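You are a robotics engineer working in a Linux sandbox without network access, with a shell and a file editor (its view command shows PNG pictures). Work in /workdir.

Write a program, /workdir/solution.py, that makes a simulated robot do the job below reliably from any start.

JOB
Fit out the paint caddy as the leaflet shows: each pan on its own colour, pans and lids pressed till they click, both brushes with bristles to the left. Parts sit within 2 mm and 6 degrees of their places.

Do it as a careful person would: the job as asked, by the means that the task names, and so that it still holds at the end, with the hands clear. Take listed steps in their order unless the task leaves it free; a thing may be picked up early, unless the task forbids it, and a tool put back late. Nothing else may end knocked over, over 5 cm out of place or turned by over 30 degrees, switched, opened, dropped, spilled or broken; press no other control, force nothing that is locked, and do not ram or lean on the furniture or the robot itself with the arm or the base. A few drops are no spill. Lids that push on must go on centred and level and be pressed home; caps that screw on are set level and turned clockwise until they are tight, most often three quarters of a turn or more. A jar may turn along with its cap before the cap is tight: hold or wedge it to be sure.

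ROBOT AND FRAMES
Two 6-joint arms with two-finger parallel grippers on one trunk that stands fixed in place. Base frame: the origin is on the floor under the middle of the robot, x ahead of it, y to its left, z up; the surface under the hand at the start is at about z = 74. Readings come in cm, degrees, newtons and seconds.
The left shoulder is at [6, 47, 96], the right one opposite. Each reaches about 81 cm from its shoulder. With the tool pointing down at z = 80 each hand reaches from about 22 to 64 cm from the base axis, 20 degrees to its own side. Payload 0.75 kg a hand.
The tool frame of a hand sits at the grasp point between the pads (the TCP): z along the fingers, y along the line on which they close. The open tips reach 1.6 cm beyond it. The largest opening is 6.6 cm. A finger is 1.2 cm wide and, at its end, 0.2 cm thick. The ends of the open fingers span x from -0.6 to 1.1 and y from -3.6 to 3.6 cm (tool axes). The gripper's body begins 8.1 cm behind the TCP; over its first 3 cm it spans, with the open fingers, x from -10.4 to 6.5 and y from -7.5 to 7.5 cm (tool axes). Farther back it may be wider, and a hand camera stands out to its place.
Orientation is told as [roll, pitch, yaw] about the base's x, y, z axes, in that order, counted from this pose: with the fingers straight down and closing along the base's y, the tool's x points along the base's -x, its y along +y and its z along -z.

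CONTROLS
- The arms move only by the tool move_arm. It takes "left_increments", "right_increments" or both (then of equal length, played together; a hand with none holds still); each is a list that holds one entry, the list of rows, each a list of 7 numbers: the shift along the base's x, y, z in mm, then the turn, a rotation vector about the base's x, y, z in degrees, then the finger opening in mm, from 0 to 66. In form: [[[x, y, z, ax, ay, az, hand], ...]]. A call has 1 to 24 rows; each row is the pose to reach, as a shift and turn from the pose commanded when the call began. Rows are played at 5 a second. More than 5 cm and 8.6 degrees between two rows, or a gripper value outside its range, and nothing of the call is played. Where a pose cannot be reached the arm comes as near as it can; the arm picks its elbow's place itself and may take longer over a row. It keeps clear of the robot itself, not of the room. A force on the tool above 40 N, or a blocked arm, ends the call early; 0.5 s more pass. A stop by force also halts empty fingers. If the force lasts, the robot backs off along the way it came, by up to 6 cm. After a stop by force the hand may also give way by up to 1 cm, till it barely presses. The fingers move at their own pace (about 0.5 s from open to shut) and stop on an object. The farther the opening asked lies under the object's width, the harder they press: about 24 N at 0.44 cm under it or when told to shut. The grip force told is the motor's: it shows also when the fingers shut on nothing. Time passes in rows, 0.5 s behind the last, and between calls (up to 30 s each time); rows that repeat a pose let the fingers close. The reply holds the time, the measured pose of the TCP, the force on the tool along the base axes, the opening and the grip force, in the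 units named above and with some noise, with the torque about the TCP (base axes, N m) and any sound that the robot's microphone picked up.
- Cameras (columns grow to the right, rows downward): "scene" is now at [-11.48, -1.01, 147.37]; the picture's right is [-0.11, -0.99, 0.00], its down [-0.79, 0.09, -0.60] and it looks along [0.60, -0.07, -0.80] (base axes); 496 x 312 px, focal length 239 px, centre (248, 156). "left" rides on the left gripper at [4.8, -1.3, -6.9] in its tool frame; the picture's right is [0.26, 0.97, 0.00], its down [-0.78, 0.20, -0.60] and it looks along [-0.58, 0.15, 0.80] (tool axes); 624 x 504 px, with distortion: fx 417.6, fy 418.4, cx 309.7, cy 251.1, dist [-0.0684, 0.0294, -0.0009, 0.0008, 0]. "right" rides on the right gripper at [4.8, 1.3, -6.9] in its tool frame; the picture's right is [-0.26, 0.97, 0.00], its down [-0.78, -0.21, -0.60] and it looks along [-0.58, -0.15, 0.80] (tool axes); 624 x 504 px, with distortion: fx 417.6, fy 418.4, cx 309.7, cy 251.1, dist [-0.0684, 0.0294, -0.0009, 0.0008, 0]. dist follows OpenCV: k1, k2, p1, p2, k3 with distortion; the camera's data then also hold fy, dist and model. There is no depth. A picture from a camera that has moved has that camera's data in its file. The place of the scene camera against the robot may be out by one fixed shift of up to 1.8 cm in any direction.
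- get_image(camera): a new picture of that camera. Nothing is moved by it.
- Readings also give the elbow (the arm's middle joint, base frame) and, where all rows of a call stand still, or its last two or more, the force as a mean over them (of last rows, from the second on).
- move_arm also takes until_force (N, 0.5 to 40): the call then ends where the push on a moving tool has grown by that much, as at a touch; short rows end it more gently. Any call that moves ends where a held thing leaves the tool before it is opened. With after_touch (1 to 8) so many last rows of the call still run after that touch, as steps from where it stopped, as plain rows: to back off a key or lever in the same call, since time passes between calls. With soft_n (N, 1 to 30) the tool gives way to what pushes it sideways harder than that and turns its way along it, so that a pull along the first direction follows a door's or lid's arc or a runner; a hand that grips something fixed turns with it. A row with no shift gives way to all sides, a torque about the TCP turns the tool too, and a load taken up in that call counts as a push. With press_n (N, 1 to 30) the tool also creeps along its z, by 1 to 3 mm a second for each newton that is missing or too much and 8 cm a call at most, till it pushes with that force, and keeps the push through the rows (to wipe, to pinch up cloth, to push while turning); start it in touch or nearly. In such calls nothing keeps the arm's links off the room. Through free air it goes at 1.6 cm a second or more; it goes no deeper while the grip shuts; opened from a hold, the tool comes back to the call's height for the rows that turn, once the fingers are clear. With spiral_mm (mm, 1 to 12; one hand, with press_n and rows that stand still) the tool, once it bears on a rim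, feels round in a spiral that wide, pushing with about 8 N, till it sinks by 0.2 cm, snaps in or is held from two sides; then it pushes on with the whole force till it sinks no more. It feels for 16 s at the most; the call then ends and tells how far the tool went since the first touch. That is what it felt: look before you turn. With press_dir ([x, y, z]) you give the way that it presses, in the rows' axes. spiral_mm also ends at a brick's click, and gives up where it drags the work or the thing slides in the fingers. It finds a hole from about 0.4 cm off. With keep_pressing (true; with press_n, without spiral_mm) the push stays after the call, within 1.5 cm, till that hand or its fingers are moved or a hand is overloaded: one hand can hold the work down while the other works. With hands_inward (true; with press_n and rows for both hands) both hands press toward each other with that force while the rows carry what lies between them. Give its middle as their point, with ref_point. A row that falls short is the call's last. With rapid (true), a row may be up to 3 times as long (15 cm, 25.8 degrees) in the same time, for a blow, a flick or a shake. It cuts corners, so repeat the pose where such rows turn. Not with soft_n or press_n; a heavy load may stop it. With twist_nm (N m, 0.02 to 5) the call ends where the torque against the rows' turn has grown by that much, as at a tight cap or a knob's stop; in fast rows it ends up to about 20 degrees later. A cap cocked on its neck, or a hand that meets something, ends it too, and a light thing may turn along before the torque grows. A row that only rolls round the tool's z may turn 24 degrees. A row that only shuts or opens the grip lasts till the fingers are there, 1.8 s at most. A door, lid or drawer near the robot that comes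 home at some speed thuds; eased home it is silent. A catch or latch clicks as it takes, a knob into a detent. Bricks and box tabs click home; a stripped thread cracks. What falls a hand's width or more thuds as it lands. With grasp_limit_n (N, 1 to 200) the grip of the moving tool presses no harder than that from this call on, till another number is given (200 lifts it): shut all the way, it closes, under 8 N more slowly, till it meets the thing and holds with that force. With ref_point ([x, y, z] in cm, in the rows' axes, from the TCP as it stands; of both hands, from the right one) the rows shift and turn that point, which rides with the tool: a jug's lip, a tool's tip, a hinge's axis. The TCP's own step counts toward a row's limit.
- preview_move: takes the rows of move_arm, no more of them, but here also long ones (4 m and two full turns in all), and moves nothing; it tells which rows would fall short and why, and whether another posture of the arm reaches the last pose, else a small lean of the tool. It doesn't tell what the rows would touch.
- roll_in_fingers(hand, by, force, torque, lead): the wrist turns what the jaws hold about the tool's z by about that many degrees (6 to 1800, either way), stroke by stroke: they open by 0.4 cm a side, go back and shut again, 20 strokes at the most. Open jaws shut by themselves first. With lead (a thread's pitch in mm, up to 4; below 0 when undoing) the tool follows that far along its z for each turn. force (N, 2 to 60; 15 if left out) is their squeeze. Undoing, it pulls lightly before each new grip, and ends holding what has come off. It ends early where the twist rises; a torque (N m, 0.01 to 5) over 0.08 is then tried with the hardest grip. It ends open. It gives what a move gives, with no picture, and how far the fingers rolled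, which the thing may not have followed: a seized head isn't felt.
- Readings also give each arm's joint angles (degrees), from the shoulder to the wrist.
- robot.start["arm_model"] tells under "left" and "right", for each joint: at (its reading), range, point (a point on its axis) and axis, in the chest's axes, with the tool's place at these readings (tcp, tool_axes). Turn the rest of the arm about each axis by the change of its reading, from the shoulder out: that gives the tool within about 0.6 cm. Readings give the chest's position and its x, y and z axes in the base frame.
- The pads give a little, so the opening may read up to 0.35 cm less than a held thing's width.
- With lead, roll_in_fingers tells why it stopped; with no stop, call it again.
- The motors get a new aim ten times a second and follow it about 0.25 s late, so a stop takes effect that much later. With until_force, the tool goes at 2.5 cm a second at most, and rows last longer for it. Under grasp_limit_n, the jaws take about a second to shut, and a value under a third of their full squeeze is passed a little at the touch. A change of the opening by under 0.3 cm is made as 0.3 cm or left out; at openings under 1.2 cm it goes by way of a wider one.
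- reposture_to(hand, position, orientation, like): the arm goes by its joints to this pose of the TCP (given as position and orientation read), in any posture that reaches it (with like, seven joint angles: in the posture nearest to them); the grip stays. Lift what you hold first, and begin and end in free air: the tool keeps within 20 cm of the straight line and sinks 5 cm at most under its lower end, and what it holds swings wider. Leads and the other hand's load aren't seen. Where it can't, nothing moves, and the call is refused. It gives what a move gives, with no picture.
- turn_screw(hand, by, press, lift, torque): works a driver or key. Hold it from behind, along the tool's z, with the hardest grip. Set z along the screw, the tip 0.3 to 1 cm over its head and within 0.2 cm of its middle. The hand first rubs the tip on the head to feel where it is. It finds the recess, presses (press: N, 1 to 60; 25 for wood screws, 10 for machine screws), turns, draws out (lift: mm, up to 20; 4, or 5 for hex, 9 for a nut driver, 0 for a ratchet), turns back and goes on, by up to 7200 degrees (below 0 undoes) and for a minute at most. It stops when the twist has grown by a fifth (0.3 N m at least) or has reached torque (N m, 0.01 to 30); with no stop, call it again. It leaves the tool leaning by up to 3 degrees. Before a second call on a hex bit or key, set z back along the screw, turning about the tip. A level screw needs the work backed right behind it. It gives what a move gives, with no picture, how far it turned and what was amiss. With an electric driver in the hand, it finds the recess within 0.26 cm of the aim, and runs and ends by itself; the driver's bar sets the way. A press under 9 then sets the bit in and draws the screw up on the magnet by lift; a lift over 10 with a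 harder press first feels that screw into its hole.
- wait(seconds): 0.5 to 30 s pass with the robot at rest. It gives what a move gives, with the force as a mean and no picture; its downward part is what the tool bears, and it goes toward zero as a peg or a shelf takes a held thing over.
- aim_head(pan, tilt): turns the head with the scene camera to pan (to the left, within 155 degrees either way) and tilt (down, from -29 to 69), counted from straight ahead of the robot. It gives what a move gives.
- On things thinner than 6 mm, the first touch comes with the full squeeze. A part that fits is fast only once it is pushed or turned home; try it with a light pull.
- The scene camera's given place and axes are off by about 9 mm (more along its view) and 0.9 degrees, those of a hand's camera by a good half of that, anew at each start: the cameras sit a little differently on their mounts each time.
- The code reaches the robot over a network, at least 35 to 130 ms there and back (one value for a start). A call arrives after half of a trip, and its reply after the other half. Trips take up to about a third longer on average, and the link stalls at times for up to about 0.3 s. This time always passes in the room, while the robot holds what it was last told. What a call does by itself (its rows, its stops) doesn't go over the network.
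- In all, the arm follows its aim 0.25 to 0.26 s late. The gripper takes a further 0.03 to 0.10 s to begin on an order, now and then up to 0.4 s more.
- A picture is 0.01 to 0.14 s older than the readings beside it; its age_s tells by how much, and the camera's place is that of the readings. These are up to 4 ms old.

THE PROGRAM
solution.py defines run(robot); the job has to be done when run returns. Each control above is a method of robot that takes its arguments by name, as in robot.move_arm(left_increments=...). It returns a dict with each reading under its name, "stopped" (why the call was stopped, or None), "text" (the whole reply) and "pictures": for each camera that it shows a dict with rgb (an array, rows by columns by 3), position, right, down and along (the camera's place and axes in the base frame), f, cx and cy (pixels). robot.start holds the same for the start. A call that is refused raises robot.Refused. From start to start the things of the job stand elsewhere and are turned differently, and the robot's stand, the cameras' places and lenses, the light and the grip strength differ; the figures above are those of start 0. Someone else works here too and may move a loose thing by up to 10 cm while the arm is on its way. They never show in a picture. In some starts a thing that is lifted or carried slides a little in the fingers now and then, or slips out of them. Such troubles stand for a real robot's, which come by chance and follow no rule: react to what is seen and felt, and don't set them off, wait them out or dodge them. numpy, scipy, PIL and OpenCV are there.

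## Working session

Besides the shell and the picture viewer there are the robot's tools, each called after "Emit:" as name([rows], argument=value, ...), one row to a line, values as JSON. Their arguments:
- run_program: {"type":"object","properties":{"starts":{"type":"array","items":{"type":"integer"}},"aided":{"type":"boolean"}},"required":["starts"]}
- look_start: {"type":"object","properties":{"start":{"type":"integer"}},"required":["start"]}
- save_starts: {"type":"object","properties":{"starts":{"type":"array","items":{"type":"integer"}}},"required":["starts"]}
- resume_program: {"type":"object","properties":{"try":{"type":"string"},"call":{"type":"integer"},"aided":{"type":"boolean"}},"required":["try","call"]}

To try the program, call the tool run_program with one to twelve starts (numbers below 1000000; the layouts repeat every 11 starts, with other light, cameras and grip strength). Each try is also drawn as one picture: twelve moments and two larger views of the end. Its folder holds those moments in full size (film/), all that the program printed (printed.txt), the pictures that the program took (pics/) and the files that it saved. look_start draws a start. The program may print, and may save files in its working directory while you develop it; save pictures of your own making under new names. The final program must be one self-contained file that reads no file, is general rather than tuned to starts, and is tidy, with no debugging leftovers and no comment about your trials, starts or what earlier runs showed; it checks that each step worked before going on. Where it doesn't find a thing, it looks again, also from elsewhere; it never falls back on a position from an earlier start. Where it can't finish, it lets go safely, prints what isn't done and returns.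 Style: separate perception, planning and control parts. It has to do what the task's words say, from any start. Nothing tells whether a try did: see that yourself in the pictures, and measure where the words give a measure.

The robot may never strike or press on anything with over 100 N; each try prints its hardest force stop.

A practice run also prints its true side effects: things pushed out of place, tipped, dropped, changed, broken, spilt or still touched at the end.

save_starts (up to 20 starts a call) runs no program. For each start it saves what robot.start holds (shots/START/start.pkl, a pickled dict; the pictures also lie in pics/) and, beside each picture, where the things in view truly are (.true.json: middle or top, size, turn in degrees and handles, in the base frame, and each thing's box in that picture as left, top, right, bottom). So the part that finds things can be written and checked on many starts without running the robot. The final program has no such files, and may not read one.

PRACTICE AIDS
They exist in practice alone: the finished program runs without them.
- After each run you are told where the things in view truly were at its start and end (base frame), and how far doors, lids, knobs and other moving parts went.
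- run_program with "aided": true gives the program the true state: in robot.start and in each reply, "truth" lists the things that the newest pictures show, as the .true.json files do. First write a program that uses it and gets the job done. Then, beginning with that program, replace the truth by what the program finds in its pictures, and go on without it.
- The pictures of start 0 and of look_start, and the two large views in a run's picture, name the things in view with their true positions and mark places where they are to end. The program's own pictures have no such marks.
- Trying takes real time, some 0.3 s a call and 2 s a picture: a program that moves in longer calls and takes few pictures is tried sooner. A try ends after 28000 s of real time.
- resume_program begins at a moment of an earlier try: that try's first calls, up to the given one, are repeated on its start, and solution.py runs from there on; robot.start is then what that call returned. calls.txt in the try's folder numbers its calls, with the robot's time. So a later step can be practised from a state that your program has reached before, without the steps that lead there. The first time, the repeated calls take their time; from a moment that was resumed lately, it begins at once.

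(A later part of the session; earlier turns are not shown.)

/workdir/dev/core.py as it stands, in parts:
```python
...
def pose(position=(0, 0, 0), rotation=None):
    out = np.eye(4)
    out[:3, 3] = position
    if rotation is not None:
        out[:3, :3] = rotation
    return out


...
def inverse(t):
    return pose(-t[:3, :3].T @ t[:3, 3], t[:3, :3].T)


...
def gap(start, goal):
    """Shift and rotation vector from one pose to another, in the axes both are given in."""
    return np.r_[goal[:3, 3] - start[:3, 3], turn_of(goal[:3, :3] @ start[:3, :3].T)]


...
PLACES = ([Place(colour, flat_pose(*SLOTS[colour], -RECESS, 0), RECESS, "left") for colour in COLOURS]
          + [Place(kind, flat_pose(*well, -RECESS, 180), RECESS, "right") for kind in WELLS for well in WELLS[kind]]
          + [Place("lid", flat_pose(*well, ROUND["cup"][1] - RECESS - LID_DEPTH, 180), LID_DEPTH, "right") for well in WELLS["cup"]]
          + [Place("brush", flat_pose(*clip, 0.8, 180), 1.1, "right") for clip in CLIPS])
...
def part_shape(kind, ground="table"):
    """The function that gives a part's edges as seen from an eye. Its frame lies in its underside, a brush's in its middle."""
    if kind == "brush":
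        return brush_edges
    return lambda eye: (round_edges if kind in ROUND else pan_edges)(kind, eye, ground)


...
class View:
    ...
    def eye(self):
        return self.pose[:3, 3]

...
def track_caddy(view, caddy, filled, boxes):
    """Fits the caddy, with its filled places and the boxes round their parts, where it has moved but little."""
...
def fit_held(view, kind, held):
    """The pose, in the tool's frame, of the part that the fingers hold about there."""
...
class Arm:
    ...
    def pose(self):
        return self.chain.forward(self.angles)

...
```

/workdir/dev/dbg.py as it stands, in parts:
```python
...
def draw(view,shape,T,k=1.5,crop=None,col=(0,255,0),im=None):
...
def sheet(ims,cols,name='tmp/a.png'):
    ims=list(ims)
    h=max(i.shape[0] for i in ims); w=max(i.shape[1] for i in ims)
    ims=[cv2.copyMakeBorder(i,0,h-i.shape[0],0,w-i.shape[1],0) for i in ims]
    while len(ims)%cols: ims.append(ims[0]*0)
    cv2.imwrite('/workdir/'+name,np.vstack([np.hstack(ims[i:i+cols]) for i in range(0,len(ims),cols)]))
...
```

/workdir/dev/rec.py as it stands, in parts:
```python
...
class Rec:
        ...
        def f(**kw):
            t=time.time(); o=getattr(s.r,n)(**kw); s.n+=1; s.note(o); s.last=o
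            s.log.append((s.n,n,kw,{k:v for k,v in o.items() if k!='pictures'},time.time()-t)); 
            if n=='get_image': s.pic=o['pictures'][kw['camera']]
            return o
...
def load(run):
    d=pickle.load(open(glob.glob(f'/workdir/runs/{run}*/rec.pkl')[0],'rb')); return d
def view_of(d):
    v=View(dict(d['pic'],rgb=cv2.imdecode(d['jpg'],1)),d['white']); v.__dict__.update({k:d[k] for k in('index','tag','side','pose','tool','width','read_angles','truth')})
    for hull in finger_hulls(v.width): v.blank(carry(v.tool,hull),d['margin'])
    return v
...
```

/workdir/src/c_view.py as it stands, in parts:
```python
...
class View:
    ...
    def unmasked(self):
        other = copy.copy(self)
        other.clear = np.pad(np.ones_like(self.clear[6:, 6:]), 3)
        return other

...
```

Emit:
run_program(starts=[0,7], aided=true)

```text
start 0: the program ran to its end; ended at 224 s after 133 calls; force stops 1, the hardest at 51 N; side effects: pc caddy is still touched; pc white is still touched; picture: runs/020_start0/film.png
truly, at the start (base frame, cm): paint caddy middle [47.9, -3.4, 75.6], turned -95.0 degrees; steel water cup middle [47.0, -39.5, 75.8], turned -2.0 degrees; china mixing dish middle [48.0, -33.5, 74.9], turned 165.0 degrees; pocket brush middle [70.2, -23.7, 76.0], turned -178.0 degrees; steel water cup middle [48.1, -24.9, 75.8], turned 90.0 degrees; china mixing dish middle [53.0, -48.3, 74.9], turned 135.0 degrees; pocket brush middle [74.5, -23.5, 76.0], turned -178.0 degrees; white paint pan middle [46.8, 34.5, 74.8], turned -165.0 degrees; yellow paint pan middle [34.7, 33.8, 74.8], turned 124.0 degrees; orange paint pan middle [55.4, 21.3, 74.8], turned -80.0 degrees; red paint pan middle [47.8, 18.9, 74.8],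 turned 125.0 degrees; pink paint pan middle [48.4, 43.7, 74.8], turned -109.0 degrees; purple paint pan middle [37.7, 25.8, 74.8], turned 96.0 degrees; blue paint pan middle [63.0, 24.0, 74.8], turned -102.0 degrees; teal paint pan middle [54.1, 37.1, 74.8], turned 131.0 degrees; green paint pan middle [40.9, 20.0, 74.8], turned -86.0 degrees
truly, at the end (base frame, cm): paint caddy middle [34.6, 2.3, 75.6], turned -91.0 degrees; steel water cup middle [47.0, -39.5, 75.8], turned -2.0 degrees; china mixing dish middle [48.0, -33.5, 74.9], turned 165.0 degrees; pocket brush middle [70.2, -23.7, 76.0], turned -178.0 degrees; steel water cup middle [48.1, -24.9, 75.8], turned 90.0 degrees; china mixing dish middle [53.0, -48.3, 74.9], turned 135.0 degrees; pocket brush middle [74.5, -23.5, 76.0], turned -178.0 degrees; white paint pan middle [40.7, 15.5, 76.1], turned 89.0 degrees; yellow paint pan middle [34.7, 33.8, 74.8], turned 124.0 degrees; red paint pan middle [29.5, 25.7, 74.8], turned 139.0 degrees; pink paint pan middle [48.4, 43.7, 74.8], turned -109.0 degrees; purple paint pan middle [37.7, 25.8, 74.8], turned 96.0 degrees; teal paint pan middle [54.1, 37.1, 74.8], turned 131.0 degrees; green paint pan middle [46.0, 26.0, 74.8], turned -28.0 degrees; brown paint pan middle [39.0, 49.6, 74.8], turned 121.0 degrees; black paint pan middle [57.4, 28.4, 74.8], turned 68.0 degrees

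start 7: the program ran to its end; ended at 348 s after 190 calls; force stops 0; side effects: pc white is still touched; picture: runs/020_start7/film.png
truly, at the start (base frame, cm): paint caddy middle [55.1, -8.7, 75.6], turned 91.0 degrees; steel water cup middle [70.2, -23.7, 75.8], turned 44.0 degrees; china mixing dish middle [34.1, -37.4, 74.9], turned 84.0 degrees; pocket brush middle [61.1, -37.0, 76.0], turned 176.0 degrees; steel water cup middle [32.9, -11.6, 75.8], turned -121.0 degrees; china mixing dish middle [72.2, -54.4, 74.9], turned -156.0 degrees; pocket brush middle [65.5, -37.2, 76.0], turned 176.0 degrees; white paint pan middle [53.3, 33.0, 74.8], turned -120.0 degrees; yellow paint pan middle [44.9, 28.5, 74.8], turned -60.0 degrees; orange paint pan middle [63.2, 25.2, 74.8], turned -9.0 degrees; red paint pan middle [51.7, 12.4, 74.8], turned -102.0 degrees; pink paint pan middle [61.4, 33.0, 74.8], turned -48.0 degrees; purple paint pan middle [41.6, 10.5, 74.8], turned 91.0 degrees; blue paint pan middle [57.7, 18.8, 74.8], turned -104.0 degrees; teal paint pan middle [72.5, 29.0, 74.8], turned 168.0 degrees; green paint pan middle [45.6, 16.4, 74.8], turned 173.0 degrees
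truly, at the end (base frame, cm): paint caddy middle [34.3, 2.2, 75.6], turned -111.0 degrees; steel water cup middle [70.2, -23.7, 75.8], turned 44.0 degrees; china mixing dish middle [34.1, -37.4, 74.9], turned 84.0 degrees; pocket brush middle [61.1, -37.0, 76.0], turned 176.0 degrees; steel water cup middle [31.8, -23.9, 75.8], turned -106.0 degrees; china mixing dish middle [72.2, -54.4, 74.9], turned -156.0 degrees; pocket brush middle [65.5, -37.2, 76.0], turned 176.0 degrees; white paint pan middle [41.5, 15.0, 77.8], turned 87.0 degrees; yellow paint pan middle [44.9, 28.5, 74.8], turned -60.0 degrees; red paint pan middle [55.6, 25.6, 74.8], turned -114.0 degrees; pink paint pan middle [61.4, 33.0, 74.8], turned -48.0 degrees; purple paint pan middle [30.2, 25.4, 74.8], turned 48.0 degrees; green paint pan middle [37.7, 26.9, 74.8], turned 148.0 degrees; brown paint pan middle [46.3, 38.5, 74.8], turned -168.0 degrees; black paint pan middle [47.7, 23.6, 74.8], turned 85.0 degrees; water cup lid middle [41.3, -31.5, 74.6], turned -136.0 degrees
Trying again: the fingers did not close on the cup
Trying again: a part is not where it was
Trying again: the left arm was stopped: out of reach
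```

```bash
cd /workdir; cut -c1-250 runs/020_start0/trace.txt; cut -c1-250 runs/020_start7/trace.txt
```

```text
[52] survey right 11 parts; off [('brown', -1), ('blue', -1), ('yellow', -1), ('orange', -1), ('black', -1), ('pink', -1), ('teal', -1), ('gold', -1), ('white', -1)]
[69] survey left 20 parts; off []
[71] close_look green(41.4,19.6) s0.92 d46 -> green(41.3,19.6) s1.00 d18
[74] take green w3.11 lean 0 skew 0 off [-0.    0.    0.02]
[78] set_down green(46.5,25.5) s1.00 d60
[82] inspect [48. 18.] -> ['red(48.2,18.4) s1.00 d22']
[82] close_look red(48.3,18.4) s1.00 d20 -> red(48.2,18.4) s1.00 d22
[86] take red w3.11 lean 0 skew 0 off [-0.07  0.   -0.04]
[90] set_down red(30.0,25.4) s1.00 d60
[93] sight (48.10,-3.66,75.80,-95.6) truth [([47.9, -3.4], -95.0)]
[99] drag right aim (34.00,1.50,75.80,-90.0) got (36.43,-0.09,75.80,-94.1)
[100] sight (36.96,0.18,75.80,-94.2) truth [([36.8, 0.3], -94.0)]
[103] sight (36.92,-0.04,75.80,-94.0) truth [([36.8, 0.3], -94.0)]
[110] drag left aim (34.00,1.50,75.80,-90.0) got (34.80,1.77,75.80,-91.8)
[111] sight (34.86,1.80,75.80,-92.1) truth [([34.7, 2.1], -92.0)]
[111] CHECKPOINT home 111
[113] close_look white(47.4,34.1) s0.79 d46 -> white(47.4,34.0) s1.00 d18
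[116] take white w3.11 lean 0 skew 0 off [ 0.    0.   -0.01]
[116] CHECKPOINT white 116
[118] watch caddy (34.94,1.83,75.81,-92.0) s0.94 n278 held [0.14 0.16 2.44] [-0.   2.1 -0.2] s0.86 rel [-0.07 -0.15  1.32 -3.45  7.09  0.08] T[(77.3, 6)]
[122] watch caddy (34.94,1.85,75.79,-92.0) s0.89 n275 held [0.13 0.16 2.44] [-0.1  2.  -0.3] s0.81 rel [ 0.05  0.08 -0.38 -2.96  4.79  0.15] T[(75.6, 4)]
[122] CHECKPOINT in 122
[123] press 6 False [9.3, -8.5, 12.3]
[124] watch caddy (34.95,1.91,75.78,-91.8) s0.84 n289 held [-0.06  0.21  2.54] [-0.  -5.8 -0.2] s0.94 rel [ 0.39  0.26 -0.81  0.19 -7.7  -0.11] T[(75.4, 2)]
[125] press 10 False [2.8, -2.8, 14.1]
[126] watch caddy (34.88,1.88,75.75,-91.6) s0.87 n250 held [0.07 0.19 2.5 ] [ 0.2  1.1 -0.4] s0.94 rel [ 0.04  0.21 -0.67  0.02  6.46  0.16] T[(75.3, 5)]
[127]    TEXT None ['heard: snap']
[127] press 14 False [12.7, -10.9, 29.2]
[128] watch caddy (34.90,1.91,75.73,-91.6) s0.85 n283 held [-0.13  0.21  2.6 ] [ 0.2 -5.3 -0.4] s0.84 rel [ 0.39  0.29 -0.85  0.28 -6.7  -0.22] T[(75.3, 0)]
[129] press 18 False [3.2, -1.4, 26.3]
[130] watch caddy (34.85,1.98,75.79,-91.4) s0.83 n253 held [-0.1   0.2   2.46] [ 0.2 -9.4 -0. ] s0.86 rel [ 0.25  0.29 -0.79  0.38 -5.43  0.16] T[(75.3, 0)]
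[131] press 22 False [1.2, 1.0, 34.6]
[132] watch caddy (34.86,2.06,75.83,-91.3) s0.90 n217 held [-0.13  0.21  2.57] [-0.2 -7.3  0.3] s0.92 rel [ 0.24  0.34 -0.94  0.73  0.87  0.18] T[(75.3, 0)]
[133]    TEXT stopped in row 5 (left hand): the force on the tool passed its limit at 51 N (the readings are from after the stop); the commanded pose is now the measured one ['stops so far: 1, the hardest at 51 N', 'stopped in row 5 (left hand): the 
[133] Traceback (most recent call last):
  File "solution.py", line 9, in run
    c=h.press(pl,[2,F/2,F,F,F]); log('press',F,c,h.arm.reply['left_wrist_force']); h.watch()
  File "/workdir/dev/core.py", line 1597, in press
    arm.follow(path, None, pushes, self.held[:3, 3])
    ~~~~~~~~~~^^^^^^^^^^^^^^^^^^^^^^^^^^^^^^^^^^^^^^
  File "/workdir/dev/core.py", line 1038, in follow
    self.play(part)
    ~~~~~~~~~^^^^^^
  File "/workdir/dev/harness.py", line 48, in play
    try: _play(s,c)
         ~~~~~^^^^^
  File "/workdir/dev/core.py", line 1019, in play
    raise Trouble(f"the {self.side} arm was stopped: {self.reply['stopped'] or 'out of reach'}")
core.Trouble: the left arm was stopped: stopped in row 5 (left hand): the force on the tool passed its limit at 51 N (the readings are from after the stop); the commanded pose is now the measured one

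[51] survey right 12 parts; off [('black', -1), ('orange', -1), ('brown', -1), ('gold', -1), ('white', -1), ('pink', -1), ('teal', -1), ('blue', -1)]
[68] survey left 20 parts; off []
[70] close_look green(45.4,16.3) s1.00 d49 -> green(45.4,16.3) s1.00 d18
[73] take green w3.1 lean 0 skew 0 off [-0.05  0.    0.06]
[77] set_down green(37.5,26.9) s1.00 d60
[79] close_look purple(41.5,10.4) s1.00 d48 -> purple(41.5,10.5) s1.00 d18
[84] take purple w1.89 lean 0 skew 0 off [-0.03  0.   -0.14]
[88] set_down purple(30.1,25.5) s1.00 d60
[90] close_look red(51.6,12.4) s1.00 d23 -> red(51.6,12.4) s1.00 d18
[93] take red w1.89 lean 8 skew 0 off [0.08 0.   0.06]
[97] set_down red(55.4,25.6) s1.00 d60
[100] close_look cup(32.7,-11.7) s0.80 d40 -> cup(32.7,-11.6) s0.99 d18
[105] take TROUBLE the fingers did not close on the cup
[109] inspect [ 33. -12.] -> []
[109] close_look cup(32.7,-11.6) s0.99 d18 -> None
[111] close_look cup(38.0,-9.2) s0.85 d24 -> cup(38.0,-9.1) s0.99 d18
[114] take cup w3.9 lean 0 skew 0 off [ 0.    0.   -0.01]
[118] set_down cup(31.6,-23.9) s1.00 d60
[120] sight (54.89,-8.66,75.80,90.7) truth [([55.1, -8.7], 91.0)]
[128] drag right aim (37.12,1.50,75.80,-127.9) got (37.95,1.13,75.80,-135.6)
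[129] sight (37.34,1.57,75.80,-156.6) truth [([37.6, 1.6], -157.0)]
[132] sight (37.43,1.61,75.80,-156.7) truth [([37.6, 1.6], -157.0)]
[138]    TEXT None ["left hand out of reach, approached as far as the arm can: row 1 (row 1: the arm can't take that pose from this posture; short by 0.0 cm and 4.0 degrees)"]
[138] drag TROUBLE the left arm was stopped: out of reach
[138] CHECKPOINT home 138
[140] close_look white(53.1,32.8) s1.00 d36 -> white(53.1,32.9) s1.00 d19
[144] take white w3.1 lean 0 skew 0 off [-0.02  0.    0.01]
[144] CHECKPOINT white 144
[147] watch caddy (34.69,1.93,75.80,-93.8) s0.07 n24 held [0.02 0.01 2.44] [-0.1  2.4  0. ] s0.84 rel [-0.05 -0.27  1.3  -3.43  7.54  0.16] T[(77.1, 6)]
[150] watch caddy (34.69,1.93,75.80,-93.8) s0.08 n24 held [0.02 0.02 2.43] [-0.2  2.4  0. ] s0.78 rel [ 0.06  0.14 -0.15 -2.81  4.48 -0.06] T[(75.8, 3)]
[152] watch caddy (34.69,1.93,75.80,-93.8) s0.07 n23 held [0.02 0.03 2.44] [-0.2  2.6  0. ] s0.79 rel [ 0.07  0.14  1.01 -2.6   4.54 -0.16] T[(76.9, 3)]
[155] watch caddy (34.69,1.93,75.80,-93.8) s0.09 n34 held [0.02 0.03 2.45] [0.1 3.2 0.1] s0.83 rel [-0.01 -0.19 -0.07  1.77 -3.5  -0.19] T[(75.8, 7)]
[157] watch caddy (34.69,1.93,75.80,-93.8) s0.09 n32 held [0.03 0.03 2.44] [0.2 3.  0.1] s0.84 rel [ 0.04 -0.27  1.16  1.55 -3.81 -0.18] T[(77.0, 7)]
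[160] watch caddy (34.69,1.93,75.80,-93.8) s0.09 n28 held [0.01 0.04 2.45] [0.5 2.5 0.2] s0.78 rel [-0.3   0.15 -0.16  2.66  4.72  0.04] T[(75.8, 4)]
[162] watch caddy (34.69,1.93,75.80,-93.8) s0.08 n18 held [0.02 0.04 2.45] [0.7 2.7 0.3] s0.76 rel [-0.23  0.24  1.09  2.58  4.8  -0.12] T[(77.0, 4)]
[168] watch caddy (34.69,1.93,75.80,-93.8) s0.08 n34 held [0.03 0.02 2.43] [0.7 2.6 0.3] s0.83 rel [ 0.16 -0.3   0.01 -3.73 -4.88  0.09] T[(75.8, 8)]
[170] watch caddy (34.69,1.93,75.80,-93.8) s0.07 n30 held [0.03 0.01 2.42] [0.6 2.6 0.1] s0.84 rel [ 0.07 -0.43  1.16 -4.01 -4.64  0.06] T[(76.9, 8)]
[174] watch caddy (34.69,1.93,75.80,-93.8) s0.08 n24 held [0.02 0.03 2.43] [0.4 2.6 0.3] s0.78 rel [ 0.13  0.16 -0.19 -2.32  4.23 -0.18] T[(75.8, 2)]
[176] watch caddy (34.69,1.93,75.80,-93.8) s0.07 n26 held [0.02 0.03 2.44] [0.5 2.8 0.4] s0.81 rel [ 0.08  0.08  0.95 -2.65  4.63 -0.29] T[(76.9, 2)]
[179] watch caddy (34.69,1.93,75.80,-93.8) s0.10 n36 held [0.04 0.05 2.41] [0.5 3.5 0.2] s0.86 rel [-0.01 -0.1  -0.01  2.28 -3.62  0.15] T[(75.8, 7)]
[181] watch caddy (34.69,1.93,75.80,-93.8) s0.08 n29 held [0.04 0.05 2.42] [0.6 3.4 0.2] s0.89 rel [ 0.09 -0.06  1.27  2.38 -3.92  0.22] T[(77.0, 7)]
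[184] watch caddy (34.69,1.93,75.80,-93.8) s0.09 n25 held [0.03 0.03 2.43] [0.9 3.1 0.3] s0.79 rel [-0.28  0.13 -0.14  2.77  4.68  0.24] T[(75.8, 4)]
[186] watch caddy (34.69,1.93,75.80,-93.8) s0.08 n22 held [0.03 0.02 2.43] [1.1 3.  0.3] s0.78 rel [-0.24  0.13  1.04  2.59  4.53  0.33] T[(76.9, 4)]
[189] watch caddy (34.69,1.93,75.80,-93.8) s0.08 n32 held [0.04 0.02 2.41] [1.1 3.1 0.4] s0.86 rel [ 0.19 -0.25 -0.02 -3.7  -4.79  0.08] T[(75.8, 8)]
[190] Traceback (most recent call last):
  File "solution.py", line 7, in run
    pl=PLACES[0]; job.fetch(pl); h=job.hands['left']; h.place=pl; checkpoint(job,'white'); h.enter(pl); checkpoint(job,'in')
                                                                                           ~~~~~~~^^^^
  File "/workdir/dev/core.py", line 1611, in enter
    raise Trouble(f"the {self.kind} does not go into its place")
core.Trouble: the white does not go into its place
```

View /workdir/runs/020_start7/film.png

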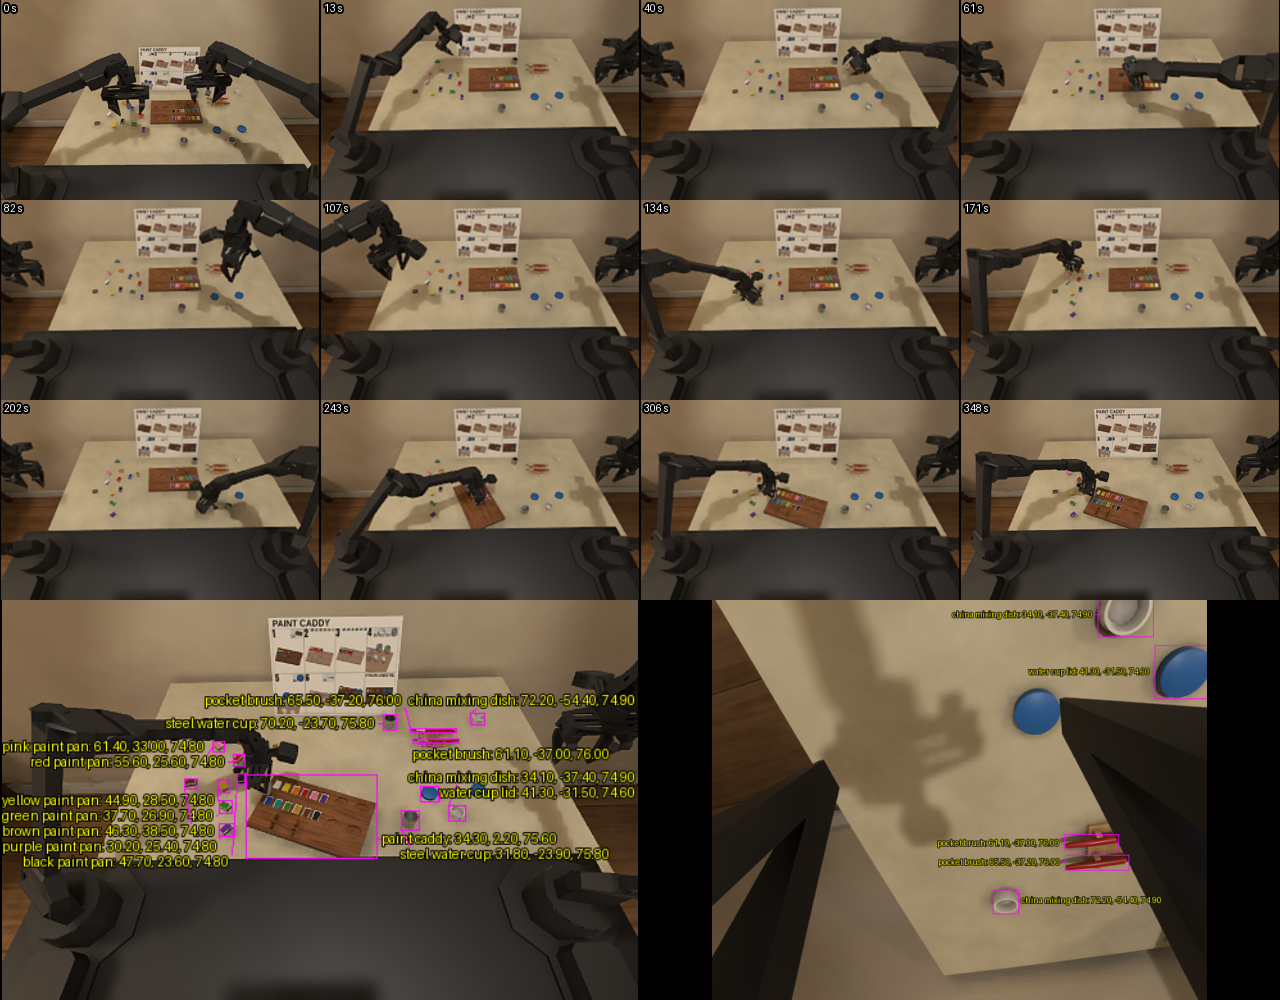

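```bash
cd /workdir && cat > tmp/t.py <<'E'
import sys; sys.path.insert(0,'dev')
from rec import *
for run,rng,side in (('020_start7',range(120,139),None),('020_start0',range(94,111),None)):
  d=load(run)
  for n,name,kw,o,t in d['log']:
    if n in rng and name=='move_arm':
        s=list(kw)[0].split('_')[0]; r=list(kw.values())[0][0]
        print(n,s[0],len(r),np.round(r[-1],0),np.array(o[s+'_position']),o[s+'_joint angles'],o[s+'_grip_width'],o[s+'_wrist_force'],o[s+'_ft_torque'][2])
E
python3 tmp/t.py
```

```text
121 r 5 [ 16.   1. -67.  -0.  -0.  -0.  56.] [ 55.26 -10.28  78.43] [38.3, 61.6, 0.0, 41.7, -5.3, 68.0, 42.2] 5.6 [-14.0, -10.4, 3.3] -0.05
122 r 6 [ -3.  -2. -19.  -0.   1.   0.  56.] [ 55.26 -10.34  77.07] [38.2, 62.5, 0.0, 42.6, -5.3, 66.2, 42.2] 5.6 [1.7, 1.3, 6.8] -0.03
123 r 1 [ 0.  0.  0.  0.  0.  0. 27.] [ 55.29 -10.4   77.09] [38.2, 62.5, 0.0, 42.5, -5.4, 66.3, 42.3] 3.68 [-13.5, -9.9, 4.2] -0.03
124 r 22 [-179.  107.   13.    1.    0.   -0.   27.] [40.35 -2.22 77.03] [55.4, 51.9, 0.0, 64.1, -9.7, 58.3, 66.5] 3.71 [8.9, 2.8, -1.7] -0.13
125 r 21 [18. 12. -9. -1. -3. 72. 27.] [39.85  0.75 77.18] [53.3, 53.1, 0.0, 61.5, 4.9, 54.9, -11.1] 4.48 [-8.8, -11.3, 4.0] -1.09
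126 r 21 [-10.  20.   1.  -0.  -3.  69.  27.] [39.38  2.58 77.25] [52.3, 64.7, 0.0, 38.0, 11.6, 75.5, -81.8] 4.58 [-9.0, -12.3, 5.5] -1.23
127 r 1 [ 0.  0.  0.  0.  0.  0. 56.] [39.43  2.62 77.3 ] [52.3, 64.7, 0.0, 37.9, 11.6, 75.4, -82.0] 5.31 [-1.3, -3.1, 4.7] -1.1
128 r 8 [ 23. -16.  95.   1.  -1.  -8.  56.] [40.27  1.59 84.54] [51.1, 58.8, 0.0, 35.6, 11.0, 83.7, -81.8] 5.57 [2.0, 3.2, -5.8] -0.04
130 r 21 [ -94. -537.  133.   -8.    9. -134.   66.] [ 31.18 -51.6   99.96] [-11.1, -19.0, 0.0, 121.3, 1.0, 76.6, -8.4] 6.56 [1.1, -0.5, -6.0] -0.03
131 l 15 [  82. -502. -148.    0.   -0.  -67.   66.] [39.22  1.91 84.92] [53.4, 49.2, 0.0, 52.7, 0.7, 77.9, -16.4] 6.59 [-1.0, 2.2, 2.4] 0.01
133 l 5 [  2.   3. -72.   0.   0.   0.  56.] [39.26  1.93 78.15] [53.4, 54.2, 0.0, 56.4, 0.6, 69.0, -16.5] 5.6 [1.2, -2.4, 3.0] 0.06
134 l 6 [ -0.  -0. -15.  -0.   0.  -0.  56.] [39.28  1.95 76.8 ] [53.4, 55.5, 0.0, 56.6, 0.5, 67.6, -16.5] 5.57 [-1.3, 2.5, 6.2] 0.01
135 l 1 [ 0.  0.  0.  0.  0.  0. 27.] [39.33  1.98 76.79] [53.3, 55.5, 0.0, 56.6, 0.5, 67.5, -16.6] 3.68 [0.6, -0.1, 6.1] 0.0
136 l 14 [-8.  4. 14. -1.  0. 40. 27.] [38.38  2.75 76.8 ] [53.7, 52.6, 0.0, 62.4, 0.2, 64.5, 16.7] 4.29 [9.6, -10.4, 0.5] -1.27
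137 l 13 [-39.   3.  -2.  -0.   1.  27.  27.] [35.26  3.55 76.81] [56.0, 47.9, 0.0, 72.0, 0.1, 59.9, 49.2] 4.29 [9.9, -10.0, -3.3] -0.68
138 l 1 [ 0.  0.  0.  0.  0.  0. 56.] [35.21  3.48 76.87] [56.1, 47.8, 0.0, 72.0, 0.1, 59.7, 48.6] 5.57 [1.8, -1.7, -1.0] -0.08
94 r 5 [ 30.  -0. -64.   0.   0.  -0.  56.] [47.65 -1.19 78.43] [53.4, 60.2, 0.0, 46.8, -20.3, 62.7, 67.7] 5.61 [-10.7, -13.5, 2.1] -0.11
95 r 6 [  0.   0. -15.   0.  -0.   0.  56.] [47.7  -1.04 77.17] [53.4, 61.4, 0.0, 46.7, -20.4, 61.2, 68.0] 5.61 [-6.5, -7.5, 3.3] -0.11
96 r 1 [ 0.  0.  0.  0.  0.  0. 27.] [47.76 -1.07 77.17] [53.4, 61.5, 0.0, 46.7, -20.5, 61.0, 68.0] 3.7 [-1.8, -1.8, 6.2] -0.2
97 r 21 [-145.   53.   10.    1.    0.    6.   27.] [35.92  2.45 77.12] [65.6, 53.3, 0.0, 63.4, -24.3, 56.6, 82.6] 3.72 [9.8, 13.3, -5.1] -0.26
98 r 1 [ 0.  0.  0.  0.  0.  0. 56.] [35.51  2.79 77.2 ] [66.1, 53.1, 0.0, 63.8, -24.3, 55.9, 81.6] 5.56 [11.4, 12.3, -3.9] -0.27
99 r 8 [-10. -14.  74.  -0.  -0.  -3.  56.] [32.69  2.69 84.26] [69.0, 44.2, 0.0, 66.5, -23.4, 63.0, 81.7] 5.61 [6.8, 15.4, -3.4] 0.15
101 r 16 [ -10. -550.  138.   -4.   22.    2.   66.] [ 31.32 -51.88  99.7 ] [-9.9, -17.9, 0.0, 120.8, -1.3, 76.9, -8.7] 6.59 [-6.4, 1.9, -4.2] 0.01
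102 l 15 [  73. -496. -150.    0.   -0.   -4.   66.] [37.36  2.97 84.79] [54.6, 46.2, 0.0, 58.8, -0.2, 77.0, 48.2] 6.59 [-9.4, 14.2, 0.1] 0.03
104 l 5 [ -1.  -1. -71.   1.   0.   0.  56.] [37.61  2.71 78.14] [54.7, 52.5, 0.0, 59.9, -0.5, 69.8, 48.4] 5.61 [1.5, -0.8, 2.7] 0.0
105 l 2 [-2. -0. -1. -0.  0.  0. 56.] [37.5   2.69 77.99] [54.7, 52.6, 0.0, 59.9, -0.4, 69.7, 48.9] 5.61 [-1.5, 1.6, 2.2] -0.05
106 l 5 [ -0.   0. -14.   0.  -0.  -1.  56.] [37.41  2.66 76.71] [54.8, 53.7, 0.0, 60.4, -0.5, 68.1, 48.8] 5.63 [2.2, -2.7, 7.5] 0.07
107 l 1 [ 0.  0.  0.  0.  0.  0. 27.] [37.46  2.75 76.73] [54.8, 53.7, 0.0, 60.5, -0.6, 68.1, 48.8] 3.7 [0.9, 1.1, 8.4] 0.08
108 l 9 [-28.  13.  13.  -1.  -1.   4.  27.] [35.24  4.57 76.74] [55.8, 47.7, 0.0, 72.4, -1.2, 61.7, 52.3] 3.7 [11.3, -11.5, -3.7] -0.39
109 l 1 [ 0.  0.  0.  0.  0.  0. 56.] [35.2   4.58 76.75] [55.9, 47.7, 0.0, 72.4, -1.2, 61.8, 52.5] 5.61 [-3.9, 6.6, 0.8] -0.04
110 l 8 [ 7.  2. 83. -0. -1. -2. 56.] [35.02  4.6  84.29] [56.1, 41.0, 0.0, 69.5, -1.3, 72.1, 52.3] 5.61 [1.0, -1.2, -6.3] -0.04
```

```bash
cd /workdir && cat > tmp/t.py <<'E'
import sys; sys.path.insert(0,'dev')
from rec import *
from dbg import *
d=load('020_start0'); n,job=pickle.load(open('runs/020_start0/ck_in.pkl','rb')); h=job.hands['left']; w=job.world
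ims=[]
for x in d['views']:
    if x['index'] in(118,122,124,126,128,132):
        v=view_of(x); f=fit_held(v,'white',h.held); g=track_caddy(v,w.caddy,[],[])
        im=draw(v.unmasked(),part_shape('white',None),v.tool@f.pose,1); im=draw(v,caddy_edges,g.pose,1,im=im,col=(0,255,255)); ims.append(im[:400])
        print(x['index'],gap(np.eye(4),inverse(g.pose@PLACES[0].pose)@v.tool@h.held),gap(np.eye(4),inverse(g.pose@PLACES[0].pose)@v.tool@f.pose))
sheet(ims,3)
E
python3 tmp/t.py
```

```text
118 [-0.04 -0.31  1.85 -3.42  6.76  0.19] [-0.05 -0.31  1.85 -3.33  6.86  0.17]
122 [ 0.09 -0.07  0.12 -2.98  4.53  0.15] [ 0.09 -0.07  0.12 -2.89  4.53  0.2 ]
124 [ 0.22  0.08 -0.2   0.16 -0.16  0.09] [ 0.41  0.13 -0.29  0.11 -7.93 -0.05]
126 [ 0.04  0.04 -0.1   0.28  7.08  0.12] [ 0.1   0.06 -0.16  0.01  6.28  0.18]
128 [ 0.14  0.08 -0.19  0.62  0.41 -0.2 ] [ 0.42  0.12 -0.34  0.49 -6.99 -0.13]
132 [ 0.04  0.13 -0.29  0.62  9.87  0.83] [ 0.28  0.18 -0.44  0.93  0.85  0.32]
```

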